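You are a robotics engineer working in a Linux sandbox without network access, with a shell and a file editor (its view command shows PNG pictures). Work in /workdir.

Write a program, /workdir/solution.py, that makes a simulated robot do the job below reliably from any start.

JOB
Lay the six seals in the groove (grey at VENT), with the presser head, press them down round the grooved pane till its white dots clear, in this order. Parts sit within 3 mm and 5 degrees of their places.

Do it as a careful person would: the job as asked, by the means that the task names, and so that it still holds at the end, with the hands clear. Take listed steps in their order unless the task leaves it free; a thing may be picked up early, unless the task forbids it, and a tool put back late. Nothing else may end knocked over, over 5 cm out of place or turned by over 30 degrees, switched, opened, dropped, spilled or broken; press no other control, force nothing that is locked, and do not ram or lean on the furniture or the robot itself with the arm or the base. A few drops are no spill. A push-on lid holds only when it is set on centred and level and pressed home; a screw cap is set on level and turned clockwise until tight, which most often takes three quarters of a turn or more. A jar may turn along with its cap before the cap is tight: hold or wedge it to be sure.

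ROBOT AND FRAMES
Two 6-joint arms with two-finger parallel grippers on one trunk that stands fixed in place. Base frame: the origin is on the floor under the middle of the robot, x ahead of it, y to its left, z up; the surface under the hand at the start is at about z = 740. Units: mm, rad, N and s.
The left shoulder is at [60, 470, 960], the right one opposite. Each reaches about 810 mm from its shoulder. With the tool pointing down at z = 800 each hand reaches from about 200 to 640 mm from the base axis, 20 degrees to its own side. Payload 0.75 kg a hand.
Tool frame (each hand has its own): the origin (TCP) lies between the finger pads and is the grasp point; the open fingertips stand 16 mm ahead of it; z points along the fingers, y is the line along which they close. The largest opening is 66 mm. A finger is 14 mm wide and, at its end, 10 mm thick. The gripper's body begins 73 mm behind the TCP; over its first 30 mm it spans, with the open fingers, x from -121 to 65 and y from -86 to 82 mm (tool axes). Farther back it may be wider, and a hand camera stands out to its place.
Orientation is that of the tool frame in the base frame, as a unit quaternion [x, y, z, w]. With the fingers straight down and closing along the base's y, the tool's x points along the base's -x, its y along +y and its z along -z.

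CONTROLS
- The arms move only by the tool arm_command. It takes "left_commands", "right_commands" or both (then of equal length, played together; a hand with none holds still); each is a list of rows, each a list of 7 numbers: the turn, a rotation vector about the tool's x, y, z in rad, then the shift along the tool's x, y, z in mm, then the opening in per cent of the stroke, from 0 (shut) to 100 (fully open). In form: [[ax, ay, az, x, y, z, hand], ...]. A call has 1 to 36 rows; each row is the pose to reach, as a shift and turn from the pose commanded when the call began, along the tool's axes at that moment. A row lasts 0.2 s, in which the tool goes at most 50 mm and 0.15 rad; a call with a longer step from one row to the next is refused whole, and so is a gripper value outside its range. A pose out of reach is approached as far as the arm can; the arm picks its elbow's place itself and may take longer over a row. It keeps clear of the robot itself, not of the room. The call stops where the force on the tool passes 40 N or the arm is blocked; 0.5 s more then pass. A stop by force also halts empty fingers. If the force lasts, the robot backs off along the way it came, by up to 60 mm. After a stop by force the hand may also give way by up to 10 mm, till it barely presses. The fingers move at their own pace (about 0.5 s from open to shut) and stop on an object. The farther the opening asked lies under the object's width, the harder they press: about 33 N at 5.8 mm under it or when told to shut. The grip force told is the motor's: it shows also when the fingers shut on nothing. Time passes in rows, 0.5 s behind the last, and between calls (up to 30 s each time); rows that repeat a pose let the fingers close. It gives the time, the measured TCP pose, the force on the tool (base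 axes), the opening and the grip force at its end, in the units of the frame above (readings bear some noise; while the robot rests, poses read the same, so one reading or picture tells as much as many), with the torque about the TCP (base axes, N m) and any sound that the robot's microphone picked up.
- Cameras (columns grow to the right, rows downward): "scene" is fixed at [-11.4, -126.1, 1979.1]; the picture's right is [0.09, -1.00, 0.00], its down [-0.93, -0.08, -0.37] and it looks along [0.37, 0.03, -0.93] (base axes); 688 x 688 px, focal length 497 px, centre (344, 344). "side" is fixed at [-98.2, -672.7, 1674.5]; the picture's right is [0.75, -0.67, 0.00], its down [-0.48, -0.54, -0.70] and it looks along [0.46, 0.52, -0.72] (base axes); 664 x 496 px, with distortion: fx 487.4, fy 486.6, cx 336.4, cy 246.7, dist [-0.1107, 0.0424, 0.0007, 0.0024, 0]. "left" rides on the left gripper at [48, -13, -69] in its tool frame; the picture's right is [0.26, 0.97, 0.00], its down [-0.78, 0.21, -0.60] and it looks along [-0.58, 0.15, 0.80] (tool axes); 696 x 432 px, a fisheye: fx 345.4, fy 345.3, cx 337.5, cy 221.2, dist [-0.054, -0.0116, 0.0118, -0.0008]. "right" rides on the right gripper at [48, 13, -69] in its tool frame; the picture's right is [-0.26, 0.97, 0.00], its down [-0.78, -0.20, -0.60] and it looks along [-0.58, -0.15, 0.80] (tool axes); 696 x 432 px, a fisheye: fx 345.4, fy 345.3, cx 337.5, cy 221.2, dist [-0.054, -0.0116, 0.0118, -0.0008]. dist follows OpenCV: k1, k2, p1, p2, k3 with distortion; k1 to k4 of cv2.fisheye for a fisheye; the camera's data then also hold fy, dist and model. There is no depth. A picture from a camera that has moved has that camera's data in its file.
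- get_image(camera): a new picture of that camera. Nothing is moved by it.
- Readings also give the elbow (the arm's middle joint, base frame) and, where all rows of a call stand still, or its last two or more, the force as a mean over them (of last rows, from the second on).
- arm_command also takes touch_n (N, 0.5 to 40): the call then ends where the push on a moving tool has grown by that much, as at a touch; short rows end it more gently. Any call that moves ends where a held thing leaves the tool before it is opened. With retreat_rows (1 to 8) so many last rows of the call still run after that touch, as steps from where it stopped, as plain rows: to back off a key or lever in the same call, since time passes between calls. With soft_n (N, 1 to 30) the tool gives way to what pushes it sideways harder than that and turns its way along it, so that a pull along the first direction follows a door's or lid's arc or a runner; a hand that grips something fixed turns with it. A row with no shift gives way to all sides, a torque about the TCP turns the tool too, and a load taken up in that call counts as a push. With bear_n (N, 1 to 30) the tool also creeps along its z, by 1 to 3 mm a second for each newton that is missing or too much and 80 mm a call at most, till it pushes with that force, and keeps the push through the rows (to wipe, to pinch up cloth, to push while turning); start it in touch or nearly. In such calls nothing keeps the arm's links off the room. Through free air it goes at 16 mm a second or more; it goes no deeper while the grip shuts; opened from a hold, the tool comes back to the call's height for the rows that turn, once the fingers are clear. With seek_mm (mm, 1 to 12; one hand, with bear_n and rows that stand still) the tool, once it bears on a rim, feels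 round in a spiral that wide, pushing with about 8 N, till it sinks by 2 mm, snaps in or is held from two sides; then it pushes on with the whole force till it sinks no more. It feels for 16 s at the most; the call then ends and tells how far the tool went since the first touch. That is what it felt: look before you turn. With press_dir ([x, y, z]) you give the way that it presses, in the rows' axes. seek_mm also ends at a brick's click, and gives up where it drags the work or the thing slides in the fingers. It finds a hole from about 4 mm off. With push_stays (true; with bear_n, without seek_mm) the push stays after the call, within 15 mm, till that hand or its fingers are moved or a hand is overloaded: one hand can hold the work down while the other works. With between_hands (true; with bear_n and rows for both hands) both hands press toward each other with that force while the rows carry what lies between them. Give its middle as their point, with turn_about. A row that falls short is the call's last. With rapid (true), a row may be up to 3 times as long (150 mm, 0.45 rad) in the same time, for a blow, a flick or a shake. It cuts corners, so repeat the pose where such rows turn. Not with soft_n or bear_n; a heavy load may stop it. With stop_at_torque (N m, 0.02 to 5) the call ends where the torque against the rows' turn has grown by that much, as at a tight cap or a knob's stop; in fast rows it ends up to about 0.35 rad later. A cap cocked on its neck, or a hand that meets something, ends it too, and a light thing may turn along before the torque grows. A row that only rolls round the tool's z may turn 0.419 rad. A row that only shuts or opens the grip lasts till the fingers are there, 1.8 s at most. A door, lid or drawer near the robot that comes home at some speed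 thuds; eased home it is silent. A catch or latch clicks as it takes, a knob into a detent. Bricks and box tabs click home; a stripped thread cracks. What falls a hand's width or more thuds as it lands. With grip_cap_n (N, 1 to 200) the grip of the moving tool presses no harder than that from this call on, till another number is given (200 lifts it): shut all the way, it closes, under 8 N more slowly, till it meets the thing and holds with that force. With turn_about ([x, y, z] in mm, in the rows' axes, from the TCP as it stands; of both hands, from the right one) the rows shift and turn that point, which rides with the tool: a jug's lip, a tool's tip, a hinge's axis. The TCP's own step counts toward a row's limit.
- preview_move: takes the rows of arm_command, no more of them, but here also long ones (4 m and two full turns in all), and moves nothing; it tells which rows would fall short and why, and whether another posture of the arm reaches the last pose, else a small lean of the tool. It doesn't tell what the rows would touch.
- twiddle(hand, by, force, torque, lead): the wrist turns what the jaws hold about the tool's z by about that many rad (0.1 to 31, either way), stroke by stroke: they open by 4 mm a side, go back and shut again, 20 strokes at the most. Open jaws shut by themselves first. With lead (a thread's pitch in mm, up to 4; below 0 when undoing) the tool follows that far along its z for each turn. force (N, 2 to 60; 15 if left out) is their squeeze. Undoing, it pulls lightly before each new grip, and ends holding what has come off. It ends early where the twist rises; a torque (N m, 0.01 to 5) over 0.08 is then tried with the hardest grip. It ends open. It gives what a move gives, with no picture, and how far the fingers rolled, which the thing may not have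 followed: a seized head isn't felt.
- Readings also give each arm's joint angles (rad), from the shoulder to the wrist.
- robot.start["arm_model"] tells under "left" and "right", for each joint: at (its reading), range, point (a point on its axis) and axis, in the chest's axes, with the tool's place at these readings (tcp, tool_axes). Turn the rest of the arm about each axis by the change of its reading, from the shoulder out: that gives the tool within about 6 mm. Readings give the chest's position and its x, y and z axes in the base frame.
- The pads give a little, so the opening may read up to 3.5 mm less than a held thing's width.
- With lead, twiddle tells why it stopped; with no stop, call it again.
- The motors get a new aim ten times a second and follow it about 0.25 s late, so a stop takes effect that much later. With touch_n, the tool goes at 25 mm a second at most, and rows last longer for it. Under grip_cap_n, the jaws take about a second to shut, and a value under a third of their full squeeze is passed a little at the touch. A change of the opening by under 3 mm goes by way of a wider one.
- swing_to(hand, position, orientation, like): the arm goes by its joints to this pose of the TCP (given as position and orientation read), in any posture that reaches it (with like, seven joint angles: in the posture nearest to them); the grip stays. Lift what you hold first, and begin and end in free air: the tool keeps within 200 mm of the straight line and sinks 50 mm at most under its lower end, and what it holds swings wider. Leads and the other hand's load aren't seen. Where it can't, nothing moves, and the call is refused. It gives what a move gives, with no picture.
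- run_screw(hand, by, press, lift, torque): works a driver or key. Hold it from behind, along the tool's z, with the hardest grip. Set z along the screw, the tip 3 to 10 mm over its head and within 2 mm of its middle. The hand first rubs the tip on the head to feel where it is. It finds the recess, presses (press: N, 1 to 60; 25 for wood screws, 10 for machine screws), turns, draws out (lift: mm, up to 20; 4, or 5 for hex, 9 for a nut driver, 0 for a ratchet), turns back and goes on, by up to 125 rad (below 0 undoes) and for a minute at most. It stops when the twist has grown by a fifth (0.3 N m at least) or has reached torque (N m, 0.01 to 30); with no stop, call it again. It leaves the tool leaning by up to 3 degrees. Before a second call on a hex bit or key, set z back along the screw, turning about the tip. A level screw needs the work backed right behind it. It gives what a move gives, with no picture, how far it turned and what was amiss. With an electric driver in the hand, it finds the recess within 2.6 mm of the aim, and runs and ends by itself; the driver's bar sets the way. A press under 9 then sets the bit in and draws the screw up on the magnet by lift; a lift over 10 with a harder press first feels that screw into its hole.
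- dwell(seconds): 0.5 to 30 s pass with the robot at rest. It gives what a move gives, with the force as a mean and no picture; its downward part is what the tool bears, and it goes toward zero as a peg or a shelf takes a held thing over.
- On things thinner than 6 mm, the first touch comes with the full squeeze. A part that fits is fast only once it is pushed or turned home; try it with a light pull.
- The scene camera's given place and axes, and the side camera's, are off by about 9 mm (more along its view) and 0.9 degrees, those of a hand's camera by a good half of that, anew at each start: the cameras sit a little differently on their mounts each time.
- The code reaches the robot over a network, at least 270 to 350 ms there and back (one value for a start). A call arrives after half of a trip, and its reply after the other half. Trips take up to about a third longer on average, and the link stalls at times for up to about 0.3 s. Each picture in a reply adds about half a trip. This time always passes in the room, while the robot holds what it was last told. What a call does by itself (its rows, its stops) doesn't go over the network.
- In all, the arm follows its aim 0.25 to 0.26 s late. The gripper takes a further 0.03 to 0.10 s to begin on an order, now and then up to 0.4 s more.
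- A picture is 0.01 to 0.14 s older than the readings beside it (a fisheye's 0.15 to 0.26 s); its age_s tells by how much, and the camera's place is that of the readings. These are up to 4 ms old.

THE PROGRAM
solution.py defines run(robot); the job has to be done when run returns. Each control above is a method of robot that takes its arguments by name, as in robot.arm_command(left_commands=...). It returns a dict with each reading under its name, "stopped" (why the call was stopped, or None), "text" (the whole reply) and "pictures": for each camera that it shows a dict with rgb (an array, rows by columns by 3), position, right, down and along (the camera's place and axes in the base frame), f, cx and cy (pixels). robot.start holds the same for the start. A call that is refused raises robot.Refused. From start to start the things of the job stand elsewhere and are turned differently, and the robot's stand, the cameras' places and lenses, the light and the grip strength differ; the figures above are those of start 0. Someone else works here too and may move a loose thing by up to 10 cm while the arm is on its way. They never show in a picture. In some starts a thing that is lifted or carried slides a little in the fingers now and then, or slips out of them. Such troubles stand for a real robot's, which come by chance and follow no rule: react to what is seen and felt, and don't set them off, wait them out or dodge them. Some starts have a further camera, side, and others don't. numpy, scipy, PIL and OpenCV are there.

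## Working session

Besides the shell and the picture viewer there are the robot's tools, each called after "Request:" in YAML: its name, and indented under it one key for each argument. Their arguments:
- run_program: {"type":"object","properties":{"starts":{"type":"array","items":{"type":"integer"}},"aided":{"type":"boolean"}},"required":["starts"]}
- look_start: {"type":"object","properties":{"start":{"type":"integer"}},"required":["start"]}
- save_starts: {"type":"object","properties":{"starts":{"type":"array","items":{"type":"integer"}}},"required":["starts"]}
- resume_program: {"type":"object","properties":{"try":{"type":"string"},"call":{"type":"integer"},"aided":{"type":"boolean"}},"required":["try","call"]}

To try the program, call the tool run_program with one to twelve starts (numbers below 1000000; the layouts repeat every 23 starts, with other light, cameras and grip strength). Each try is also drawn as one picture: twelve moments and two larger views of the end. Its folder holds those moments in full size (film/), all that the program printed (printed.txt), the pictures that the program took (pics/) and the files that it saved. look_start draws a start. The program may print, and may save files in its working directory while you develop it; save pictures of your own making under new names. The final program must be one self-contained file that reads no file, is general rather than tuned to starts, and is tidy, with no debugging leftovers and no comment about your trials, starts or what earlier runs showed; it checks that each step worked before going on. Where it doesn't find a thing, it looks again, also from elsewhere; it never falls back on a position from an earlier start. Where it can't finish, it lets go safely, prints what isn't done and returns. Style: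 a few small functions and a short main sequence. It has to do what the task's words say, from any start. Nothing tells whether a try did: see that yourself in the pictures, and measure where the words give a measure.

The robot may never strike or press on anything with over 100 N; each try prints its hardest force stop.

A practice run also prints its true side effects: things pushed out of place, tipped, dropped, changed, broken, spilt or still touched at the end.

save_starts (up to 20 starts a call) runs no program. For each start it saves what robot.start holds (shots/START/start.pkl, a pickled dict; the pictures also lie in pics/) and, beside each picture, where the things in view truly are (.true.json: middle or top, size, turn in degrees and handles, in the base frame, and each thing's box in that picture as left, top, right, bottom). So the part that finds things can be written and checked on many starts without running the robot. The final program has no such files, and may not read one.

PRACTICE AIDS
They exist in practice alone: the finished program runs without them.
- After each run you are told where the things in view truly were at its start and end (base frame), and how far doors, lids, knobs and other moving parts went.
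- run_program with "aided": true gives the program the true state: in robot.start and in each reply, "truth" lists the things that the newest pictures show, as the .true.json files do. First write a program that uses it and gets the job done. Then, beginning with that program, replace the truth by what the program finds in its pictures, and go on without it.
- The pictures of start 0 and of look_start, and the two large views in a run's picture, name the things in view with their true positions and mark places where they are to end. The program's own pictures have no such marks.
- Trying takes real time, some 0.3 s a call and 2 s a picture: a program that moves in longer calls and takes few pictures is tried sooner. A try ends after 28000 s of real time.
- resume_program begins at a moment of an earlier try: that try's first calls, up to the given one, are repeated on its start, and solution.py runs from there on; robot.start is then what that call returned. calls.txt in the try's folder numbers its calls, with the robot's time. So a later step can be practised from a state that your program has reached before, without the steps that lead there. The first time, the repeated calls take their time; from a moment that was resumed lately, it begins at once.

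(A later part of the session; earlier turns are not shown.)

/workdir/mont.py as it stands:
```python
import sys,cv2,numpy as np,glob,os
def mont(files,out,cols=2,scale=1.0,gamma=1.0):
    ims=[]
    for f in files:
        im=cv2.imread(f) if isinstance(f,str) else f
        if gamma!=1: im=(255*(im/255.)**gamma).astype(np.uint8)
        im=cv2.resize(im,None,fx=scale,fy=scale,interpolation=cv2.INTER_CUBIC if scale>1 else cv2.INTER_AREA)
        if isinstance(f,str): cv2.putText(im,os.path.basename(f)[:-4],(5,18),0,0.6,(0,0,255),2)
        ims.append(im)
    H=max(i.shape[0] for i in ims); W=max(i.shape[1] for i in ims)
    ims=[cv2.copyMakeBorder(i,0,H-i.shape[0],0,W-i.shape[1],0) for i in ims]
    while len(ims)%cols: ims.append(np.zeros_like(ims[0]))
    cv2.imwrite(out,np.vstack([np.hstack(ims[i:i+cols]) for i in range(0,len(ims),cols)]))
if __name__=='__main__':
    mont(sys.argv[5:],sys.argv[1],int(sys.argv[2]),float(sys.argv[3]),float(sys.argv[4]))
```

```bash
cd /workdir && cat src/h_skills.py src/i_turn.py
```

```text
# ---------------------------------------------------------------- measuring with a hand's camera

def fit_loose(view, thing, starts, doubt, reaches):
    """The best fit of a thing, upright or, if it can lie so, on its side."""
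    fits = [best_fit(view, starts, outline_of(thing.kind, on_side), doubt, reaches)
            for on_side in {False, thing.kind in ("straight", "vent")}]
    found, share, count = max(fits, key=lambda found: found[1] * found[2])
    note("measure", thing.kind, share, count, difference(found, thing.pose), centre(Thing(thing.kind, found)), true(thing.kind, found), view=view, items=[(found, outline_of(thing.kind))])
    return found, share, count


def askew(view, thing):
    """Poses that look alike from the camera, in which a thing rests on the pane, on its edge or on a seal."""
    middle = pose(apply(inv(thing.pose), centre(thing)))
    ray = view.camera[:3, 3] - centre(thing)
    for z, turn in itertools.product(TABLE + np.array([8, 22, 36]), [np.zeros(3), *0.25 * circle(6)]):
        yield pose(ray * (z - centre(thing)[2]) / ray[2]) @ thing.pose @ middle @ pose(turn=turn) @ inv(middle)


def measure(bench, view, thing, wide):
    """Fits a loose thing's pose near where it is thought to be. Tells whether it is there."""
    bare, spin = view.hidden.copy(), 1e-4 if thing.kind == "presser" else 0.1
    if on_table(thing):
        view.hide(PANE_SLAB, bench.pane)
    lying = [1.5, 0.01, 0.01] if on_table(thing) else [2.5, 0.02, 0.05]
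    starts = [thing.pose @ station(thing.kind, s) for s in ((0, -5, 5) if wide else (0,))]
    found, share, count = fit_loose(view, thing, starts, [6, 6, *lying, spin], (7, 5, 3, 2, 1.5) if wide else (4, 3, 2, 1))
    if wide and (share < 0.7 or beyond_pane(bench.pane, centre(thing)) < 50):
        view.hidden = bare
        other = fit_loose(view, thing, list(askew(view, thing)), [8, 8, 8, 0.15, 0.15, spin], (9, 7, 5, 3, 2, 1.5))
        if other[1] > 0.75 and other[2] > 1.25 * count:
            found, share, count = other
    if share < 0.5 or count < 18:
        return False
    thing.pose = found
    if not on_table(thing) and beyond_pane(bench.pane, centre(thing)) < -10:
        thing.pose = raised(found, max(0, PANE_TOP - GROOVE_DEPTH + 1 - centre(thing)[2]))
    return True


def inspect(bench, plan, thing):
    """Looks at a thing from above its grip, and finds it anew."""
    arm, hand = plan.arm, thing.pose @ plan.grip
    heights, body = bench.heights(), hand_points(STROKE)
    stands = [raised(hand @ pose((x, 0, -back)), up)
              for x, back, up in ((30, 100, 0), (0, 70, 40), (30, 70, 20), (10, 100, 0), (30, 30, 60), (0, 20, 60))]
    stands.sort(key=lambda T: max(arm.strain(T), 0.5) + 9 * (clearance(heights, apply(T, body)) < 20))
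    arm.opening = STROKE
    for stand in stands[:2]:
        bench.travel(arm, stand)
        view = arm.look()
        near = np.linalg.norm(GRID - thing.pose[:2, 3], axis=2) < 190
        seen = [other for other in bench.spot(view, near) if other.kind == thing.kind and apart(other, thing) < 40]
        note("spot", [(t.kind, centre(t).round()) for t in seen])
        if seen:
            thing.pose = min(seen, key=lambda other: apart(other, thing)).pose
        if measure(bench, view, thing, True):
            return
    bench.phantoms.append(thing)
    raise Trouble(f"the {thing.kind} is not where it was")


def holds_on_side(arm):
    return arm.load.kind != "presser" and arm.gap > 13.3


def measure_held(arm, view):
    """Fits the pose, in the hand, of the thing between the fingers, which may have slid since it was gripped."""
    kind, hand, pivot = arm.load.kind, arm.hand(), inv(arm.held) @ pose((0, 0, FINGERTIP - 4))
    small = [(0, 0, 0), (0, 3, 0), (0, 0, 0.07), (0, 0, -0.07), (-8, 0, 0), (-4, 0, 0), (4, 0, 0), (8, 0, 0)]
    large = list(itertools.product((0, -6, 6), (0, -4, 4, 8, 13, 18), np.arange(-4, 5) * 0.09))

    def start(along, down, tilt):
        shift = pose(along * unit(pivot[:3, 0] * [1, 1, 0])) if kind == "presser" else station(kind, along)
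        return hand @ arm.held @ shift @ pivot @ pose((0, 0, down), (0, tilt, 0)) @ inv(pivot)

    for slides, enough in ((small, 0.45), (large, 0.7)):
        found, share, count = best_fit(view, itertools.starmap(start, slides), outline_of(kind, holds_on_side(arm)),
                                       [3, 0.5, 1.2, 0.008, 0.03, 0.03], (3, 2, 1, 0.7), pivot)
        note("held", share, count, difference(inv(hand) @ found @ pivot, arm.held @ pivot) / np.repeat([1, DEG], 3), view=view, items=[(found, outline_of(kind))])
        if share > enough and count >= 12:
            break
    else:
        raise Trouble(f"the {kind} can't be made out in the fingers")
    held = inv(hand) @ found
    slid = difference(held @ pivot, arm.held @ pivot)
    if slid[2] > 4.5 or abs(slid[4]) > 0.17:
        arm.held = held
        raise Trouble(f"the {kind} has slid in the fingers")
    return held


# ---------------------------------------------------------------- taking and setting down

def settle(arm, hand):
    """Comes down to a pose. A little too low is let pass, since friction makes a short way up overshoot."""
    for _ in range(4):
        arm.move(hand, 8)
        miss = difference(arm.hand(), hand)[:3]
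        if np.abs(miss[:2]).max() < 2.2 and miss[2] < 1.2:
            return
    if np.abs(miss).max() > 6:
        raise Trouble(f"the {arm.side} hand does not get to its place")


def way_out(bench, arm, thing, hand):
    """The shortest shift, in the arm's reach, that brings a seal out from under the pane's edge."""
    def room(shift):
        return beyond_pane(bench.pane, middle_line(thing) + shift).min()

    if thing.kind == "presser" or not on_table(thing) or room(0) > 14:
        return np.zeros(3)
    for far, way in itertools.product(range(4, 200, 4), circle(24)):
        if room(far * way) > 14 and room(4 * way) > room(0) - 0.5:
            if max(arm.strain(pose(far * way + up * UP) @ hand) for up in (0, CARRY)) < np.inf:
                return far * way
    raise Trouble(f"the {thing.kind} can't be drawn out from under the pane")


def lift(arm, height=CARRY):
    arm.move(raised(arm.hand(), max(0, TABLE + height - (arm.hand() @ arm.held)[2, 3])), 20)


def grip(arm, thing, before, hand, gap):
    """Goes by way of before to hand, and shuts the fingers on a thing. Gives its pose in the hand."""
    arm.opening = gap
    settle(arm, before)
    settle(arm, hand)
    arm.fingers(0)
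    note("gripped", arm.gap, difference(arm.hand(), hand)[:3])
    if abs(arm.gap - width_of(thing.kind)) > 4.5:
        raise Trouble(f"the fingers missed the {thing.kind}")
    miss = inv(arm.hand()) @ hand
    return pose((miss[0, 3], 0, miss[2, 3]), (0, turn_of(miss)[1], 0)) @ inv(hand) @ thing.pose


def take(bench, plan, thing):
    """Measures a thing once more from close by, grips it, lifts it and checks the hold."""
    arm = plan.arm
    arm.opening = STROKE
    bench.travel(arm, raised(thing.pose @ plan.grip, 45 if thing.kind == "presser" else 32))
    if not measure(bench, arm.look(), thing, False):
        raise Trouble(f"the {thing.kind} is not where it was")
    hand = thing.pose @ plan.grip
    arm.failed.append(hand)
    shift = way_out(bench, arm, thing, hand)
    arm.held = grip(arm, thing, raised(hand, 26), hand, plan.gap)
    if shift.any():
        arm.move(pose(shift + 1.5 * UP) @ arm.hand(), 10)
        thing.pose = pose(shift) @ thing.pose
    if thing.kind == "presser" and bench.home is None:
        bench.home = thing.pose
    arm.load = thing
    lift(arm)
    measure_held(arm, arm.look())
    arm.failed.pop()


def release(arm):
    """Stops bearing down, opens the fingers and lifts them off."""
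    arm.load = None
    arm.drive(arm.joints, learn=False)
    arm.fingers(min(arm.gap + 13, STROKE))
    arm.move(raised(arm.hand(), 50), 15, learn=False)


def set_down(bench, arm, place, height=CARRY):
    """Stands what the hand holds on the table."""
    bench.travel(arm, raised(place, TABLE + height - place[2, 3]) @ inv(arm.held))
    with suppress(Trouble):
        arm.held = measure_held(arm, arm.look())
    arm.move(raised(place, 8) @ inv(arm.held), 20)
    arm.move(raised(place, -2) @ inv(arm.held), 3, learn=False)
    arm.load.pose = place
    release(arm)


def fetch(bench, thing, arm, targets, choices):
    """Gets a thing into a hand, by way of the table if need be. Gives the target that the grip suits."""
    for _ in range(4):
        plan, looked = choose(bench, thing, arm, targets, choices), []
        while plan and plan.arm not in looked:
            looked.append(plan.arm)
            bench.park(next(other for other in bench.arms if other is not plan.arm))
            inspect(bench, plan, thing)
            plan = choose(bench, thing, arm, targets, choices)
        if not plan:
            break
        note("PLAN", thing.kind, plan.arm.side, plan.cost, plan.grip[:3, 3].round(), "lean", np.arcsin(-plan.grip[2, 0]) / DEG, plan.gap, plan.target[:3, 3].round())
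        bench.park(next(other for other in bench.arms if other is not plan.arm))
        take(bench, plan, thing)
        if any(plan.target is target for target in targets):
            return plan.target
        set_down(bench, plan.arm, plan.target)
    bench.phantoms.append(thing)
    raise Trouble(f"no way was found to take the {thing.kind}")


def let_go(bench):
    """Puts back what the hands hold, by a high way since it may hang askew, and lifts them clear."""
    for arm in bench.arms:
        for height in (CARRY + 40, CARRY):
            if arm.load and arm.gap > 4:
                with suppress(Trouble):
                    lift(arm, height)
                    set_down(bench, arm, arm.load.pose, height)
        if arm.load or arm.hand()[2, 3] < PANE_TOP + 30:
            release(arm)


# ---------------------------------------------------------------- laying a seal

def hide_laid(bench, view, pane):
    for index, other in bench.laid.items():
        view.hide(pieces_of(other.kind), pane @ SLOTS[index][1])


def sight(bench, arm, pane):
    """One picture gives both the seal's pose in the hand and the pane's pose."""
    view = arm.look()
    held = measure_held(arm, view)
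    hide_laid(bench, view, pane)
    view.hide(pieces_of(arm.load.kind), arm.hand() @ held)
    return held, fit_pane(view, pane)[0]


def offsets(arm, held, place):
    """How far points along the held seal lie from their places: along, across and above."""
    frames = STATIONS[arm.load.kind][::6]
    return (inv(place @ frames) @ arm.hand() @ held @ frames)[:, :3, 3]


def steer(arm, held, target):
    for _ in range(5):
        arm.nudge(target, held)
        if (np.abs(offsets(arm, held, target)).max(0) < [0.7, 1.0, 2]).all():
            break


def rub_in(arm, held, place):
    """Presses lightly and works the seal to and fro, so that its foot finds the groove between the dividers."""
    toward = -np.sign(offsets(arm, held, place)[:, 0].mean())
    tool, rows = arm.forward(arm.led(arm.solve(raised(place, -2.5) @ inv(held)), arm.SHOULDER)), np.arange(1, 23)
    size = np.interp(rows, [0, 15, 22], [1, 1, 0])
    ways = np.sin(rows[:, None] * [0.6, 1.15, 1.7]) * [10 * toward, 4, 0.02] * size[:, None]
    arm.play([place @ station(arm.load.kind, along) @ flat(0, across, 0, yaw) @ inv(place) @ tool for along, across, yaw in ways])


def insert(arm, held, place):
    """Lowers the held seal into its place. Tells whether it went in."""
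    def within(along, across, above):
        off = offsets(arm, held, place)
        note("OFF", across, off[[0, len(off) // 2, -1]].round(1).tolist(), arm.force.round())
        return (np.abs(off[:, :2]) < [along, across]).all() and off[:, 2].mean() < above

    arm.move(raised(place, 24) @ inv(held), 10)
    for height in (19, 8):
        steer(arm, held, raised(place, height))
    arm.nudge(raised(place, -1), held, learn=False)
    if within(1.1, 1.1, 0.6):
        return True
    rub_in(arm, held, place)
    return within(3.5, 2.2, 1.5)


def lay(bench, arm, target):
    """Measures seal and groove from just inside the groove, where both are in plain sight, and lays the seal."""
    slot = inv(bench.pane) @ target
    beside = flat(*-28 * np.sign(slot[:3, 1] @ slot[:3, 3]) * slot[:2, 1], 0, 0) @ slot
    bench.travel(arm, raised(bench.pane @ beside, TABLE + CARRY - target[2, 3]) @ inv(arm.held))
    held, pane = sight(bench, arm, bench.pane)
    for attempt in range(3):
        if attempt:
            arm.move(raised(arm.hand(), 26), 8, learn=False)
        arm.move(raised(pane @ beside, 24) @ inv(held), 10)
        held, pane = sight(bench, arm, pane)
        try:
            if insert(arm, held, pane @ slot):
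                break
        except Trouble:
            if attempt == 2:
                raise
    arm.load.pose = target
    release(arm)


# ---------------------------------------------------------------- pressing

def press(bench, arm, point):
    """Sets the presser's disc on a seal and bears down on it."""
    def cost(place):
        q = arm.joints_for(place @ inv(arm.held))
        return np.inf if q is None else arm.strain(place @ inv(arm.held)) + 0.1 * abs(q[5] - arm.joints[5])

    place = min(turned(point), key=cost)
    bench.travel(arm, raised(place, 24) @ inv(arm.held))
    held = measure_held(arm, arm.look())
    arm.move(raised(place, 7) @ inv(held), 10)
    arm.move(raised(place, -1) @ inv(held), 3, learn=False)
    note("TOUCH", difference(arm.hand() @ held, place)[:3], arm.force)
    arm.push(point, PRESS_FORCE)
    note("PRESS", difference(arm.hand() @ held, place)[:3], arm.force)
    arm.move(raised(place, 24) @ inv(held), 10, learn=False)


def press_points(bench, indices):
    """The points on top of these seals beside their dots, in order round the pane."""
    dots = sorted((dot for index in indices for dot in DOTS[index]), key=lambda dot: np.arctan2(dot[1], dot[0]))
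    line = GROOVE[:, :3, 3] + SEAL_HEIGHT * UP
    return apply(bench.pane, [line[np.linalg.norm(line - dot, axis=1).argmin()] for dot in dots])
# ---------------------------------------------------------------- turning a seal that has fallen over
# A turn is the seal's new frame in its old one, and how far from its middle the second hand grips it.

HALF_TURN = pose((0, 0, SEAL_HEIGHT), (0, np.pi, 0)), -19
QUARTER_TURN = pose((0, SEAL_HEIGHT / 2, 6), (np.pi / 2, 0, 0)), 19


def passing_grip(kind, s, way):
    return seal_grip(kind, s * way, np.pi * (way < 0), 30 * DEG)


def back(hand, far):
    return hand @ pose((0, 0, -far))


def meeting(giver, give, taker, receive):
    """A pose in the air for a seal, at which both hands hold it easily, each from its own side."""
    def cost(air):
        strain = giver.strain(air @ give)
        if strain < np.inf:
            strain += giver.strain(back(air @ give, 70)) + sum(taker.strain(back(air @ receive, far)) for far in (0, 70))
        return strain + (air @ give - air @ receive)[:3, 2] @ unit(giver.shoulder - taker.shoulder)

    middle = (giver.shoulder + taker.shoulder) / 2
    turns = Rotation.from_euler("zyz", DEG * np.mgrid[:360:20, 10:180:20, :360:20].reshape(3, -1).T).as_rotvec()
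    return min((pose(middle + shift, turn) for shift in ([270, 0, -30], [270, 0, 40], [210, 0, -10]) for turn in turns), key=cost)


def withdraw(arm):
    arm.load = None
    arm.fingers(30)
    arm.move(back(arm.hand(), 70), 15, learn=False)


def turn_over(bench, seal, turn, s):
    """Passes a seal to the other hand, which grips it from another side and stands it on the table."""
    (giver, taker), places = bench.arms, some_places(bench, seal, shared=True)
    fetch(bench, seal, giver, places, [(0, passing_grip(seal.kind, -19, way)) for way in (1, -1)])
    receive = passing_grip(seal.kind, -s, -np.sign(inv(giver.held)[0, 2])) @ pose((0, 0, 2))
    landings = usable(taker, seal.kind, places, [(0, receive)], bench.heights(seal), 1)
    if not landings:
        raise Trouble(f"there is no room to turn the {seal.kind} over")
    air = meeting(giver, inv(giver.held), taker, turn @ receive)
    bench.travel(giver, back(air @ inv(giver.held), 70))
    taker.opening = 40
    bench.travel(taker, back(air @ turn @ receive, 70))
    try:
        giver.move(air @ inv(giver.held), 15)
        offered = Thing(seal.kind, giver.hand() @ measure_held(giver, giver.look()) @ turn)
        note("OFFERED", centre(offered), view=taker.look(), items=[(offered.pose, outline_of(seal.kind))])
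        taker.held = grip(taker, offered, back(offered.pose @ receive, 26), offered.pose @ receive, 40)
    except Trouble:
        withdraw(taker)
        bench.park(taker)
        raise
    taker.load, seal.pose = seal, landings[0][3]
    withdraw(giver)
    taker.move(back(taker.hand(), 70), 15)
    bench.park(giver)
    set_down(bench, taker, seal.pose)
```

```bash
cd /workdir && cat src/j_check.py; cat exp/dbg.py exp/e20.py; cat rep.sh mk.sh
```

```text
# ---------------------------------------------------------------- checking the laid seals

SQUARE = np.stack([*np.meshgrid(np.arange(-6, 7), np.arange(-6, 7)), np.zeros((13, 13))], -1)


def colour_at(view, points, frame):
    rgb, seen = view.sample(view.project(np.reshape(points, (1, -1, 3)), frame))
    return np.median(rgb[seen] if seen.any() else rgb[0], axis=0)


def glass_colour(view, pane, index):
    return colour_at(view, 0.6 * DOTS[index].mean(0) + 5 * SQUARE, pane)


def seat_heights(bench, view, index):
    """How far a seal's top lies off its level, for each third of it. A bare groove or a wrong shade counts as far off."""
    kind, slot = SLOTS[index]
    bare = view.hidden.copy()
    hide_laid(bench, view, bench.pane)
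    pane = fit_pane(view, bench.pane)[0]
    view.hidden, place, count = bare, pane @ slot, len(STATIONS[kind]) - 2
    foot, top = (colour_at(view, STATIONS[kind][:, :3, 3] + z * UP, place) / glass_colour(view, pane, index)[1] for z in (5, 15))
    note("SHADE", index, foot @ ORANGE, top[1])
    if foot @ ORANGE > 0.28 or (top[1] > 0.55) != (kind == "vent"):
        return np.full(3, 9.0)
    outline = seal_outline(kind)(inv(place) @ view.camera[:, 3])
    upper = outline[0][:2 * count, 2].reshape(2, count).argmax(0) * count + np.arange(count)
    outline = [column[upper] for column in outline]
    edges, normals, found, in_sight = find_edges(view, place, outline, 7)
    at, higher = (view.project(outline[0] + z * UP, place) for z in (-1, 0))
    heights = np.where(found, ((edges - at) * normals).sum(1) / ((higher - at) * normals).sum(1), 9)
    # Dark things behind a seal can only make it look taller, so the low values count.
    thirds = np.abs([np.percentile(part, 25) for part in np.array_split(np.where(in_sight, heights, 9), 3)])
    note("SEATED", index, thirds.max(), thirds, true(kind, place), view=view, items=[(place, seal_outline(kind)), (pane, pane_outline)])
    return thirds


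def dots_clear(bench, view, index):
    """Whether the glass is plain where a seal's two dots were."""
    for dot in DOTS[index]:
        rgb, seen = view.sample(view.project(dot + SQUARE, bench.pane))
        brightest = cv2.erode(rgb[..., 2].copy(), np.ones((5, 5), np.uint8))[2:-2, 2:-2].max()
        note("DOT", index, brightest, glass_colour(view, bench.pane, index)[2], view=view, items=[(bench.pane, pane_outline)])
        if not seen.all() or brightest > 1.2 * glass_colour(view, bench.pane, index)[2]:
            return False
    return True


def looks(bench, index):
    """Up to three pictures of a laid seal, taken at a slant from its inner side."""
    arm, (kind, slot) = bench.arms[0], SLOTS[index]
    middle = bench.pane @ slot @ pose(STATIONS[kind][:, :3, 3].mean(0))
    stands = bench.stands(arm, [middle[:3, 3]])
    arm.opening = STROKE
    for aside in (0, 80, -80):
        eye = apply(middle, [aside, 140, 130])
        stands.sort(key=lambda hand: -np.linalg.norm((hand @ arm.mount)[:3, 3] - eye))
        bench.travel(arm, stands.pop())
        yield arm.look()


def high_end(bench, index):
    """0 for a seal that sits in the groove, else -1 or 1 for the end that stands higher."""
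    slopes = []
    for view in looks(bench, index):
        heights = seat_heights(bench, view, index)
        if heights.max() < 1.6:
            return 0
        slopes.append(heights[-1] - heights[0])
    return 1 if np.median(slopes) > 0 else -1


# ---------------------------------------------------------------- the job

def prepare(bench):
    bench.find_pane()
    bench.calibrate()


def clear_pane(bench):
    """Moves what lies astray on the pane to the table."""
    arm = bench.arms[0]
    for thing in sorted(bench.things, key=lambda thing: -centre(thing)[2]):
        if not on_table(thing):
            set_down(bench, arm, fetch(bench, thing, arm, some_places(bench, thing), grips(arm, thing.kind)))


def lay_seal(bench, index):
    """Lays a seal and checks it.

    A seal that rests on a divider is laid again a little farther from it. If it still won't go in,
    it is upside down from a fall and is turned over, as is one that lies on its side.
    """
    arm, kind, shift = bench.arms[0], SLOTS[index][0], 0
    choices, targets = grips(arm, kind, exact=True), slot_targets(bench, index)
    seal = min(bench.loose(kind), key=lambda seal: getattr(choose(bench, seal, arm, targets, choices), "cost", np.inf))
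    note("=== SLOT", index)
    for _ in range(6):
        target = fetch(bench, seal, arm, slot_targets(bench, index, shift), choices)
        if holds_on_side(arm):
            set_down(bench, arm, seal.pose)
            turn_over(bench, seal, *QUARTER_TURN)
            continue
        lay(bench, arm, target)
        bench.laid[index] = seal
        end = high_end(bench, index)
        if not end:
            bench.things.remove(seal)
            return
        del bench.laid[index]
        shift = 0 if shift else -1.3 * end
        if not shift:
            turn_over(bench, seal, *HALF_TURN)
    raise Trouble(f"a {kind} seal does not go into the groove")


def lay_seals(bench):
    for index in range(len(SLOTS)):
        if index not in bench.laid:
            lay_seal(bench, index)
    for index in sorted(bench.laid.keys() - bench.pressed):
        if high_end(bench, index):
            raise Trouble(f"a {bench.laid.pop(index).kind} seal has come out of the groove")


def press_seals(bench):
    arm, presser, indices = bench.arms[0], bench.loose("presser")[0], sorted(bench.laid.keys() - bench.done)
    points = press_points(bench, indices)
    note("=== PRESS", indices)
    farthest = max(points, key=lambda point: np.linalg.norm(point - arm.shoulder))
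    fetch(bench, presser, arm, turned(farthest), grips(arm, "presser"))
    bench.pressed.update(indices)
    for point in points:
        press(bench, arm, point)
    set_down(bench, arm, presser.pose)
    bench.done.update(index for index in indices if any(dots_clear(bench, view, index) for view in looks(bench, index)))


def seal_pane(bench):
    bench.survey()
    clear_pane(bench)
    lay_seals(bench)
    for _ in range(2):
        press_seals(bench)
        if len(bench.done) == len(SLOTS):
            return
    bench.laid, bench.pressed = {index: bench.laid[index] for index in bench.done}, set(bench.done)
    raise Trouble("some dots did not clear")


def return_presser(bench):
    note("=== RETURN")
    for _ in range(3):
        bench.survey()
        presser = bench.loose("presser")[0]
        if apart(presser, Thing("presser", bench.home)) < 20:
            return
        arm = min(bench.arms, key=lambda arm: np.linalg.norm(arm.shoulder - bench.home[:3, 3]))
        set_down(bench, arm, fetch(bench, presser, arm, [bench.home], grips(arm, "presser")))
    raise Trouble("the presser is not in its place")


def clear_hands(bench):
    for arm in bench.arms:
        bench.park(arm)


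def persist(bench, step, tries):
    """Runs a step until it works, letting go after each trouble. Tells whether it worked."""
    for _ in range(tries):
        try:
            let_go(bench)
            step(bench)
            return True
        except (Trouble, bench.robot.Refused) as trouble:
            note("TROUBLE", trouble)
            print(f"Trouble in {step.__name__}: {trouble}")
    return False


def run(robot):
    bench = Bench(robot)
    if not (persist(bench, prepare, 3) and persist(bench, seal_pane, 12)):
        print(f"Not done: of six seals, {len(bench.laid)} are laid and {len(bench.done)} are pressed down.")
    if bench.home is not None and not persist(bench, return_presser, 4):
        print("Not done: the presser head is not back in its place.")
    if not persist(bench, clear_hands, 3):
        print("Not done: the hands are not clear.")
import pickle, time, traceback
np.set_printoptions(precision=2, suppress=True, linewidth=220)
_OUT=[None]; _N=[0]; _LAST={}; _VIEWS=[]
def note(*a, view=None, items=()):
    if _OUT[0] is None: _OUT[0]=open('out.txt','w')
    tag=''
    if view is not None:
        _N[0]+=1; tag='[v%d]'%_N[0]
        _VIEWS.append(dict(n=_N[0],tag=a[0],call=_LAST.get('pic'),index=_LAST.get('npic',0)-1,camera=view.camera.copy(),hidden=np.packbits(view.hidden),truth=_LAST.get('truth'),extra=_LAST.get('extra'),
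              items=[(T.copy(),ol(inv(T)@view.camera[:,3])[0]) for T,ol in items]))
    print('#%d t%.0f'%(_LAST.get('call',0),_LAST.get('t',0)),tag,*[('%.2f'%x if isinstance(x,(float,np.floating)) else x) for x in a],file=_OUT[0],flush=True)
def true(kind,near):
    tr=[t for t in _LAST.get('truth') or [] if t['name'].startswith(kind)]
    if not tr: return ''
    t=min(tr,key=lambda t:np.linalg.norm(np.array(t['centre'][:2])-near[:2,3]))
    return 'TRUE %s yaw %s tilt %s z %s'%(t['centre'],t['yaw'],t['tilt'],t['foot_top_z'])
class Spy:
    def __init__(s,r): s._r=r; s.start=r.start; s.Refused=r.Refused
    def __getattr__(s,name):
        f=getattr(s._r,name)
        def g(**kw):
            r=f(**kw); _LAST['call']=_LAST.get('call',0)+1
            if 't' in r: _LAST['t']=r['t']
            if r.get('truth'): _LAST['truth']=r['truth']
            if name=='get_image': _LAST['pic']=(_LAST['call'],kw['camera']); _LAST['npic']=_LAST.get('npic',0)+1
            if r.get('stopped'): note('STOP',r['stopped'],r.get('left_wrist_force'),r.get('right_wrist_force'))
            if 'sound' in r.get('text','') or 'heard' in r.get('text',''): note('SOUND',[l for l in r['text'].split('\n') if 'sound' in l or 'heard' in l])
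            return r
        return g
_drive=Arm.drive
def _spy_drive(self,goal,pace=40.0,bow=0.0,learn=True,**o):
    q0=self.joints
    _drive(self,goal,pace,bow,learn,**o)
    d=difference(self.hand(),self.hand(goal))
    note('   drive',self.side[0],self.hand()[:3,3].round(0),'bow',bow,'err',d[:3].round(1),(d[3:]/DEG).round(1),'way',((goal-q0)*1000).round().astype(int),'dq',((self.joints-goal)*1000).round().astype(int),'lag',((self.refine(self.joints,self.aim)-self.joints)*1000).round().astype(int),'F',self.force.round().astype(int),'w',self.gap)
Arm.drive=_spy_drive
_mh=measure_held
def measure_held(arm,view):
    _LAST['extra']=(arm.load.kind,arm.hand(),arm.held.copy(),arm.gap)
    return _mh(arm,view)
_run=run
def run(robot):
    try: _run(Spy(robot))
    except Exception:
        note(traceback.format_exc()); print(traceback.format_exc()[-600:])
    finally:
        pickle.dump(_VIEWS,open('views.pkl','wb'))
_press = press
_DONE = []
def press(bench, arm, point):
    _DONE.append(1)
    k = int(bench.robot.start["left_position"][0] * 10) % 4
    if len(_DONE) == 2:
        offset = [(0, 0), (68, 20), (-60, -100), (88, -40)][k]
        target = apply(bench.pane, [*offset, 36])
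        hand = arm.hand()
        arm.move(pose(target - (hand @ arm.held)[:3, 3]) @ hand, 20)
        arm.fingers(60)
        arm.load = None
        note("=== DROPPED", k, truth_of(arm, "presser", pose(target)))
        raise Trouble("dropped on purpose")
    _press(bench, arm, point)
def truth_of(arm, kind, place):
    arm.picture()
    return true(kind, place)
#!/bin/bash
for r in "$@"; do echo "== $r grips $(grep -c gripped $r/out.txt) offs $(grep -c 'OFF 1.10' $r/out.txt) rubs $(grep -c 'OFF 2.20' $r/out.txt) seatedmax $(grep SEATED $r/out.txt | awk '{print $6}' | sort -n | tail -3 | tr '\n' ' ') gripz $(grep gripped $r/out.txt | tr -d '[]' | awk '{print $NF}' | sort -n | sed -n '1p;$p' | tr '\n' ' ')"; grep -E "TROUBLE|SOUND|Error" $r/out.txt | cut -c1-130; done
#!/bin/bash
cat src/[a-y]_*.py $1 exp/dbg.py > solution.py
```

```bash
cd /workdir && grep -v "   drive" runs/032_start14/out.txt | awk '/=== PRESS/{f=1} f' | cut -c1-260 | head -120
```

```text
#245 t541  === PRESS [0, 1, 2, 3, 4, 5]
#250 t560  spot [('presser', array([468., -36., 740.]))]
#250 t560 [v88] measure presser 0.90 80 [ 7.26 -2.05 -1.11 -0.01 -0.01  0.  ] [475.26 -38.05 738.89] TRUE [473.0, -44.0, 769.0] yaw 119.0 tilt 0 z [740.0, 798.0]
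#250 t560  PLAN presser right 3.12 [-2. -1. 32.] lean 9.00 55.40 [312.   3. 740.]
#252 t563 [v89] measure presser 0.96 85 [ 0.11  1.46 -0.65  0.   -0.01  0.  ] [475.37 -36.59 738.24] TRUE [473.0, -44.0, 769.0] yaw 119.0 tilt 0 z [740.0, 798.0]
#256 t571  gripped 31.60 [0.77 0.8  1.56]
#258 t573 [v90] held 0.16 10 [ 9.87 -0.25 -1.19  0.05 -0.07 -0.14]
#258 t573 [v91] held 0.36 28 [  9.1   -0.26  18.09  -0.07 -14.66   0.1 ]
#258 t573  TROUBLE the presser can't be made out in the fingers
#261 t579 [v92] held 0.20 13 [10.06 -0.31 -1.1   0.05  0.1  -0.14]
#261 t579 [v93] held 0.35 27 [  9.09  -0.21  18.14  -0.15 -14.65   0.24]
#269 t602  survey [('presser', [471.0, -30.0, 740.0])] {}
#272 t610 [v94] pane 0.95 38 [-1.13 -1.31  0.3  -0.    0.   -0.  ]
#272 t610  SHADE 0 0.03 0.24
#272 t610 [v95] SEATED 0 0.23 [0.23 0.06 0.1 ] TRUE [507.0, 444.0, 774.0] yaw -45.0 tilt 0 z [766.0, 781.0]
#274 t615 [v96] pane 1.00 35 [-0.43 -0.04  0.29  0.    0.    0.  ]
#274 t615  SHADE 1 0.03 0.27
#274 t615 [v97] SEATED 1 0.38 [0.27 0.35 0.38] TRUE [507.0, 217.0, 774.0] yaw -135.0 tilt 0 z [766.0, 781.0]
#277 t624 [v98] pane 1.00 39 [-0.41 -0.71  0.06 -0.01  0.   -0.  ]
#277 t624  SHADE 2 0.02 0.26
#277 t624 [v99] SEATED 2 0.25 [0.04 0.12 0.25] TRUE [391.0, 444.0, 774.0] yaw 45.0 tilt 0 z [766.0, 781.0]
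#280 t635 [v100] pane 0.81 29 [-0.27 -0.03 -0.14 -0.   -0.   -0.  ]
#280 t635  SHADE 3 0.04 0.30
#280 t635 [v101] SEATED 3 0.34 [0.17 0.11 0.34] TRUE [391.0, 217.0, 774.0] yaw 136.0 tilt 0 z [766.0, 781.0]
#283 t643 [v102] pane 1.00 40 [-0.63 -1.15  0.34 -0.01  0.   -0.  ]
#283 t643  SHADE 4 0.02 0.28
#283 t643 [v103] SEATED 4 0.19 [0.01 0.1  0.19] TRUE [538.0, 331.0, 774.0] yaw 90.0 tilt 0 z [766.0, 781.0]
#286 t652 [v104] pane 1.00 40 [-0.49 -0.3  -0.35 -0.    0.    0.  ]
#286 t652  SHADE 5 0.04 0.83
#286 t652 [v105] SEATED 5 0.55 [0.48 0.52 0.55] TRUE [359.0, 331.0, 774.0] yaw -90.0 tilt 0 z [766.0, 781.0]
#286 t652  === PRESS [0, 1, 2, 3, 4, 5]
#291 t671  spot [('presser', array([480., -30., 740.]))]
#291 t671 [v106] measure presser 0.88 79 [ 4.24  1.96 -1.16 -0.   -0.01  0.  ] [484.24 -28.04 738.84] TRUE [482.0, -36.0, 769.0] yaw 116.0 tilt 0 z [740.0, 798.0]
#291 t671  PLAN presser right 3.16 [-2. -2. 32.] lean 9.00 55.40 [312.   3. 740.]
#293 t675 [v107] measure presser 0.89 80 [-0.74  0.69 -0.65  0.   -0.01  0.  ] [483.49 -27.36 738.19] TRUE [482.0, -36.0, 769.0] yaw 116.0 tilt 0 z [740.0, 798.0]
#298 t684  gripped 31.70 [-0.63  0.97  1.22]
#300 t686 [v108] held 0.69 38 [-1.83 -0.27  0.06  0.41  1.02 -0.96]
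#302 t689 [v109] held 0.65 36 [-1.79 -0.34  0.07  0.45  1.39 -1.06]
#312 t718  spot [('presser', array([312.,   0., 740.]))]
#312 t718 [v110] measure presser 0.96 85 [ 0.69  1.12 -0.02 -0.   -0.01  0.  ] [312.69   1.12 739.98] TRUE [311.0, -4.0, 769.0] yaw 115.0 tilt 0 z [740.0, 798.0]
#312 t718  PLAN presser left 0.00 [-0.  0. 30.] lean 0.00 55.40 [531. 238. 782.]
#314 t721 [v111] measure presser 0.90 81 [-0.42  0.71  1.25  0.   -0.01  0.  ] [312.28   1.83 741.24] TRUE [311.0, -4.0, 769.0] yaw 115.0 tilt 0 z [740.0, 798.0]
#318 t728  gripped 31.10 [ 1.59 -0.43  2.53]
#320 t731 [v112] held 0.81 42 [ 0.11  0.24 -0.45 -0.35 -0.9   0.09]
#322 t735 [v113] held 0.75 44 [ 1.14 -0.12  3.35 -0.67 -5.36 -0.11]
#324 t739  TOUCH [ 1.99 -1.43  3.92] [-7.8  2.5 10.8]
#325 t741  PRESS [ 2.47 -1.52  3.22] [-3.9  1.2 21.9]
#329 t748  === DROPPED 3 TRUE [498.0, 281.0, 799.0] yaw 156.0 tilt 0 z [770.0, 828.0]
#329 t748  TROUBLE dropped on purpose
#332 t757  survey [('presser', [489.0, 288.0, 770.0])] {}
#335 t767  spot [('presser', array([492., 288., 770.]))]
#335 t767 [v114] measure presser 0.89 79 [ 4.8   1.25 -0.71 -0.   -0.02 -0.  ] [496.8  289.25 769.29] TRUE [498.0, 281.0, 799.0] yaw 156.0 tilt 0 z [770.0, 828.0]
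#335 t767 [v115] measure presser 0.89 79 [ 5.62  1.35 -3.11 -0.   -0.01 -0.  ] [497.62 289.35 766.89] TRUE [498.0, 281.0, 799.0] yaw 156.0 tilt 0 z [770.0, 828.0]
#335 t767  PLAN presser left 0.00 [-0.  0. 30.] lean 0.00 55.40 [480. 108. 740.]
#337 t772 [v116] measure presser 0.78 70 [-1.2  -0.32  0.15  0.   -0.    0.  ] [495.61 288.93 769.45] TRUE [498.0, 281.0, 799.0] yaw 156.0 tilt 0 z [770.0, 828.0]
#341 t780  gripped 31.40 [ 1.44 -0.43  2.06]
#343 t781 [v117] held 0.75 39 [-1.28  0.06  0.58  0.01  0.64  0.02]
#345 t784 [v118] held 0.83 43 [-0.72  0.03 -0.78 -0.51 -2.71  0.1 ]
#350 t794  === PRESS [0, 1, 2, 3, 4, 5]
#352 t796  spot [('presser', array([483., 105., 740.]))]
#352 t796 [v119] measure presser 0.96 85 [ 2.85  0.95  0.26 -0.   -0.01  0.  ] [485.85 105.95 740.26] TRUE [484.0, 99.0, 769.0] yaw 155.0 tilt 0 z [740.0, 798.0]
#352 t796  PLAN presser left 0.00 [-0.  0. 30.] lean 0.00 55.40 [531. 238. 782.]
#354 t799 [v120] measure presser 0.84 76 [-1.83  1.1   0.27  0.   -0.01  0.  ] [484.01 107.05 740.53] TRUE [484.0, 99.0, 769.0] yaw 155.0 tilt 0 z [740.0, 798.0]
#358 t807  gripped 31.10 [ 0.58 -1.2   2.07]
#360 t809 [v121] held 0.78 40 [-1.08  0.05 -0.71 -0.5  -3.3   0.05]
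#362 t813 [v122] held 0.71 36 [-1.62  0.15  0.84  0.16  1.94  0.04]
#364 t817  TOUCH [-0.67  0.19 -0.6 ] [ 2.6 -1.3  9.3]
#365 t820  PRESS [-0.77  0.26 -1.05] [ 5.6 -2.8 20. ]
#368 t823 [v123] held 0.74 37 [-1.1   0.01 -0.69 -0.4  -3.17  0.05]
#370 t827  TOUCH [ 0.95 -0.97  1.74] [-3.7  2.4  6.7]
#371 t830  PRESS [ 2.38 -1.43  1.06] [ 3.6 -1.8 20.3]
#374 t833 [v124] held 0.75 39 [-1.47 -0.01  0.17 -0.03 -0.81 -0.  ]
#376 t837  TOUCH [ 2.01 -1.78  0.66] [ 2.2 -1.3  6.1]
#377 t840  PRESS [ 2.31 -1.79 -0.02] [ 5.9 -5.7 21. ]
#380 t843 [v125] held 0.75 39 [-1.49  0.05  0.09 -0.02 -1.08  0.01]
#382 t847  TOUCH [ 0.33 -0.63  0.54] [-2.9  2.8  2.5]
#383 t850  PRESS [ 0.72 -0.73 -0.44] [ 7.4 -4.4 19.4]
#386 t853 [v126] held 0.71 37 [-1.82  0.15  0.74  0.03  0.3   0.02]
#388 t857  TOUCH [-0.67 -0.24 -1.12] [ 5.6 -2.8  8. ]
#389 t860  PRESS [-0.54 -0.28 -1.52] [ 4.5 -1.5 17.6]
#392 t863 [v127] held 0.78 39 [-1.27 -0.01 -0.66 -0.34 -3.48  0.02]
#394 t867  TOUCH [ 0.84 -0.09 -0.  ] [-13.9   6.1   1.7]
#395 t870  PRESS [ 2.22 -0.31 -0.75] [-7.5  1.7 16.3]
#398 t873 [v128] held 0.76 38 [-1.25  0.05 -0.62 -0.39 -3.43  0.04]
#400 t877  TOUCH [ 1.87  0.14 -0.28] [-1.1  0.8  2.8]
#401 t880  PRESS [ 2.35 -0.19 -1.24] [ 7.5  0.4 16.6]
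#404 t883 [v129] held 0.78 39 [-1.28  0.08 -0.6  -0.46 -3.31  0.06]
#406 t887  TOUCH [-0.34 -0.49 -0.73] [-14.5   1.3   1.6]
#407 t890  PRESS [ 2.37 -0.28 -1.42] [-7.7  1.1 13.8]
#410 t893 [v130] held 0.80 40 [-1.24  0.15 -0.61 -0.58 -3.32  0.08]
#412 t897  TOUCH [1.5  0.63 0.31] [-6.4 -0.1  1.4]
#413 t900  PRESS [ 2.    1.04 -0.72] [-1.7 -0.4 15.6]
#416 t903 [v131] held 0.77 40 [-1.51  0.22  0.21 -0.2  -0.87  0.02]
#418 t907  TOUCH [-0.28  0.86 -1.05] [-8.1  0.5  2.4]
#419 t910  PRESS [ 0.48  0.86 -1.68] [-0.8 -0.1 17.3]
#422 t913 [v132] held 0.73 41 [-0.31  0.01  4.44 -0.48 -3.96 -0.19]
#424 t917  TOUCH [ 0.14 -0.38  2.04] [-8.3 -0.2  4.7]
#425 t919  PRESS [ 3.13 -0.18  1.37] [ 1.6  0.6 17.5]
#428 t923 [v133] held 0.72 39 [-0.87  0.1   5.62 -0.4  -2.05 -0.06]
#428 t923  TROUBLE the presser has slid in the fingers
#431 t929 [v134] held 0.91 51 [ 0.37 -0.08  1.87 -0.23 -1.23 -0.13]
#439 t948  survey [('presser', [477.0, 105.0, 740.0])] {}
#439 t948  === PRESS [0, 1, 2, 3, 4, 5]
#442 t959  spot [('presser', array([486., 105., 740.]))]
#442 t959 [v135] measure presser 0.96 85 [ 1.81 -1.17  0.03 -0.   -0.01  0.  ] [487.81 103.83 740.03] TRUE [487.0, 97.0, 769.0] yaw 153.0 tilt 0 z [740.0, 798.0]
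#442 t959  PLAN presser left 0.00 [-0.  0. 30.] lean 0.00 55.40 [531. 238. 782.]
#444 t962 [v136] measure presser 0.86 77 [-0.85  0.63  0.49  0.   -0.01  0.  ] [486.96 104.45 740.52] TRUE [487.0, 97.0, 769.0] yaw 153.0 tilt 0 z [740.0, 798.0]
#447 t968  gripped 31.10 [ 0.91 -0.7   2.24]
#449 t971 [v137] held 0.79 41 [-1.01  0.03 -0.85 -0.44 -3.24  0.09]
#451 t974 [v138] held 0.69 36 [-1.57  0.12  0.52  0.01  0.45  0.02]
#453 t979  TOUCH [ 0.38  0.1  -0.4 ] [ 0.9 -0.5  2.7]
#454 t981  PRESS [ 0.84  0.26 -1.12] [ 1.3 -2.9 17.8]
#457 t984 [v139] held 0.71 37 [-1.57  0.21  0.76  0.11  2.02  0.05]
#459 t989  TOUCH [ 0.17 -0.71  0.11] [2.1 0.4 4.4]
#460 t991  PRESS [ 0.   -0.75 -0.71] [ 5.5 -3.7 20.8]
#463 t994 [v140] held 0.76 39 [-1.1   0.   -0.63 -0.38 -2.61  0.09]
#465 t998  TOUCH [ 3.19 -3.03  1.66] [ 1.4 -1.3  8.8]
#466 t1001  PRESS [ 3.35 -2.53  0.98] [-0.3 -1.4 17.8]
#469 t1004 [v141] held 0.77 40 [-1.58  0.08  0.11  0.   -0.77  0.01]
#471 t1008  TOUCH [ 2.12 -1.56 -0.1 ] [ 2.5 -1.4  7.4]
```

```bash
cd /workdir && grep -v "   drive" runs/032_start15/out.txt | awk '/=== PRESS/{f=1} f' | cut -c1-260 | head -60; cat lib.py
```

```text
#203 t436  === PRESS [0, 1, 2, 3, 4, 5]
#208 t454  spot [('presser', array([609., -81., 740.]))]
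#208 t454 [v78] measure presser 0.81 73 [-5.   -1.75 -1.8  -0.   -0.   -0.  ] [604.   -82.75 738.2 ] TRUE [603.0, -82.0, 769.0] yaw -17.0 tilt 0 z [740.0, 798.0]
#208 t454  PLAN presser right 3.39 [-6. -4. 34.] lean 27.00 55.40 [291.   3. 740.]
#210 t458 [v79] measure presser 0.80 72 [ 0.54  0.5  -0.66 -0.   -0.01  0.  ] [604.54 -82.25 737.55] TRUE [603.0, -82.0, 769.0] yaw -17.0 tilt 0 z [740.0, 798.0]
#216 t468  gripped 31.20 [ 0.57  0.66 -0.27]
#218 t470 [v80] held 0.62 40 [-2.28 -0.24 -0.23  0.09  0.92 -0.6 ]
#220 t474 [v81] held 0.63 41 [-2.04 -0.15 -0.43  0.03  1.96 -0.29]
#230 t502  spot [('presser', array([291.,   3., 740.]))]
#230 t502 [v82] measure presser 0.94 84 [ 2.85  0.49 -0.16 -0.   -0.01  0.  ] [293.85   3.49 739.84] TRUE [292.0, 3.0, 769.0] yaw -18.0 tilt 0 z [740.0, 798.0]
#230 t502  PLAN presser left 0.00 [-0.  0. 30.] lean 0.00 55.40 [428. 195. 782.]
#232 t505 [v83] measure presser 0.00 0 [0. 0. 0. 0. 0. 0.] [293.85   3.49 739.84] TRUE [294.0, -74.0, 769.0] yaw -19.0 tilt 0 z [740.0, 798.0]
#232 t505  TROUBLE the presser is not where it was
#235 t515  survey [('corner', [734.0, -228.0, 740.0]), ('presser', [300.0, -78.0, 740.0])] {}
#237 t521 [v84] pane 1.00 32 [ 0.03 -0.09  0.24 -0.   -0.    0.  ]
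#237 t521  SHADE 0 0.03 0.23
#237 t521 [v85] SEATED 0 0.26 [0.26 0.18 0.19] TRUE [401.0, 408.0, 774.0] yaw -46.0 tilt 0 z [766.0, 781.0]
#239 t526 [v86] pane 1.00 38 [ 0.73 -0.77  0.19  0.   -0.   -0.  ]
#239 t526  SHADE 1 0.03 0.27
#239 t526 [v87] SEATED 1 0.08 [0.   0.04 0.08] TRUE [400.0, 183.0, 774.0] yaw -135.0 tilt 0 z [766.0, 781.0]
#242 t535 [v88] pane 1.00 40 [-0.73 -1.13  0.03 -0.    0.    0.  ]
#242 t535  SHADE 2 0.03 0.27
#242 t535 [v89] SEATED 2 0.32 [0.32 0.19 0.06] TRUE [285.0, 409.0, 774.0] yaw 44.0 tilt 0 z [766.0, 781.0]
#245 t546 [v90] pane 0.89 33 [ 0.26 -0.71 -0.56 -0.   -0.    0.  ]
#245 t546  SHADE 3 0.04 0.28
#245 t546 [v91] SEATED 3 0.49 [0.04 0.14 0.49] TRUE [285.0, 182.0, 774.0] yaw 135.0 tilt 0 z [766.0, 781.0]
#248 t554 [v92] pane 1.00 38 [ 0.75 -0.44  0.31 -0.   -0.    0.  ]
#248 t554  SHADE 4 0.03 0.28
#248 t554 [v93] SEATED 4 0.59 [0.59 0.56 0.59] TRUE [433.0, 296.0, 774.0] yaw -90.0 tilt 0 z [766.0, 781.0]
#251 t564 [v94] pane 1.00 41 [-0.12 -0.7  -0.43 -0.   -0.    0.  ]
#251 t564  SHADE 5 0.04 0.84
#251 t564 [v95] SEATED 5 0.40 [0.34 0.39 0.4 ] TRUE [253.0, 296.0, 774.0] yaw 90.0 tilt 0 z [766.0, 781.0]
#251 t564  === PRESS [0, 1, 2, 3, 4, 5]
#253 t569  spot [('presser', array([297., -75., 740.]))]
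#253 t569 [v96] measure presser 0.88 79 [-1.5  -0.34 -0.71 -0.01 -0.01 -0.  ] [295.5  -75.34 739.29] TRUE [294.0, -74.0, 769.0] yaw -19.0 tilt 0 z [740.0, 798.0]
#253 t569  PLAN presser left 0.24 [ 1.  2. 32.] lean 9.00 55.40 [428. 195. 782.]
#255 t573 [v97] measure presser 0.85 76 [-0.2  -0.19  0.6  -0.01  0.   -0.  ] [295.3  -75.53 739.89] TRUE [294.0, -74.0, 769.0] yaw -19.0 tilt 0 z [740.0, 798.0]
#258 t580  gripped 53.00 [ 1.28  0.56 -2.26]
#258 t580  TROUBLE the fingers missed the presser
#259 t581  STOP stopped in row 1 (left hand): the held thing left the tool; the commanded pose is now the measured one [4.1, -10.7, 1.3] [1.2, -0.4, -0.5]
#259 t581  TROUBLE stopped in row 1 (left hand): the held thing left the tool; the commanded pose is now the measured one
#265 t596  survey [('corner', [734.0, -228.0, 740.0]), ('presser', [300.0, -84.0, 740.0])] {}
#267 t602 [v98] pane 1.00 32 [ 0.27 -0.28  0.36 -0.   -0.    0.  ]
#267 t602  SHADE 0 0.03 0.22
#267 t602 [v99] SEATED 0 0.35 [0.28 0.35 0.26] TRUE [401.0, 408.0, 774.0] yaw -46.0 tilt 0 z [766.0, 781.0]
#269 t608 [v100] pane 1.00 34 [-0.1  -0.99 -0.11  0.    0.   -0.  ]
#269 t608  SHADE 1 0.03 0.28
#269 t608 [v101] SEATED 1 0.07 [0.03 0.07 0.01] TRUE [400.0, 183.0, 774.0] yaw -135.0 tilt 0 z [766.0, 781.0]
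#272 t617 [v102] pane 0.98 42 [-0.69 -1.21 -0.15 -0.    0.    0.  ]
#272 t617  SHADE 2 0.03 0.27
#272 t617 [v103] SEATED 2 0.33 [0.33 0.05 0.03] TRUE [285.0, 409.0, 774.0] yaw 44.0 tilt 0 z [766.0, 781.0]
#275 t628 [v104] pane 0.89 31 [ 0.22 -0.82 -0.46 -0.   -0.    0.  ]
#275 t628  SHADE 3 0.04 0.29
#275 t628 [v105] SEATED 3 0.45 [0.05 0.23 0.45] TRUE [285.0, 182.0, 774.0] yaw 135.0 tilt 0 z [766.0, 781.0]
#278 t636 [v106] pane 1.00 35 [ 0.47 -0.4   0.13 -0.   -0.    0.  ]
#278 t636  SHADE 4 0.03 0.28
#278 t636 [v107] SEATED 4 0.65 [0.53 0.47 0.65] TRUE [433.0, 296.0, 774.0] yaw -90.0 tilt 0 z [766.0, 781.0]
#281 t645 [v108] pane 1.00 41 [-0.21 -0.89 -0.5  -0.   -0.    0.  ]
#281 t645  SHADE 5 0.04 0.84
#281 t645 [v109] SEATED 5 0.39 [0.35 0.36 0.39] TRUE [253.0, 296.0, 774.0] yaw 90.0 tilt 0 z [766.0, 781.0]
import pickle,glob,sys,os
for _f in sorted(glob.glob('/workdir/src/[a-y]_*.py')): exec(compile(open(_f).read(),_f,'exec'))
np.set_printoptions(precision=2, suppress=True, linewidth=200)
from mont import mont
def oldpics(run):
    out=[]
    for e in pickle.load(open(run+'/log.pkl','rb')):
        if e['kind']=='pic':
            v=View(e['reply']['pictures'][e['cam']]); v.e=e; v.raw=e['reply']['pictures'][e['cam']]['rgb']; out.append(v)
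    return out
def draw(v,items,s=2,gamma=0.7,hid=True):
    im=(255*(np.clip(v.raw,0,255)/255.)**gamma).astype(np.uint8)[:,:,::-1].copy()
    if hid: im[v.hidden>0]=im[v.hidden>0]//2+np.array([60,0,60],np.uint8)
    im=cv2.resize(im,None,fx=s,fy=s,interpolation=cv2.INTER_CUBIC)
    for T,ol in items:
        P=ol(inv(T)@v.camera[:,3])[0]
        for p in v.project(P,T): cv2.circle(im,tuple(np.round(((p+.5)*s-.5)*16).astype(int).tolist()),20,(0,0,255),-1,cv2.LINE_AA,4)
    return im
def tool(r,side):
    T=np.eye(4);T[:3,:3]=Rotation.from_quat(r[side+'_orientation']).as_matrix();T[:3,3]=r[side+'_position'];return T
class Fake:
    def __init__(s,k): s.start=pickle.load(open('/workdir/shots/%d/start.pkl'%k,'rb'))
def truth(k): return json.load(open('/workdir/shots/%d/pics/000_scene.true.json'%k))['things']
import json,time
def note(*a,**k): pass
def runviews(run):
    out={}
    for e in pickle.load(open(run+'/views.pkl','rb')):
        out[e['n']]=e
    return out
def loadview(run,e):
    calls=[int(l.split()[0]) for l in open(run+'/calls.txt') if 'get_image' in l]
    files=[x[:-5] for x in sorted(glob.glob(run+'/pics/*.json'),key=lambda x:int(os.path.basename(x).split('_')[0])) if not os.path.basename(x).startswith('000') and 'true' not in x]
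    f=files[e['index']] if 'index' in e else files[calls.index(e['call'][0])]; p=json.load(open(f+'.json')); p['rgb']=cv2.imread(f+'.png')[:,:,::-1].copy()
    v=View(p); v.raw=p['rgb']; v.camera=e['camera']; v.hidden=np.unpackbits(e['hidden'])[:v.hidden.size].reshape(v.hidden.shape); v.e=e
    return v
def show(run,ns,cols=2,s=1.4,crop=None):
    E=runviews(run); ims=[]
    for n in ns:
        v=loadview(run,E[n]); im=draw(v,[(T,(lambda eye,P=P:[P])) for T,P in E[n]['items']],s)
        if crop: im=im[int(crop[0]*s):int(crop[1]*s),int(crop[2]*s):int(crop[3]*s)].copy()
        cv2.putText(im,'%d %s'%(n,E[n]['tag']),(5,20),0,0.7,(0,0,255),2); ims.append(im)
    mont(ims,'v/a.png',cols)
```

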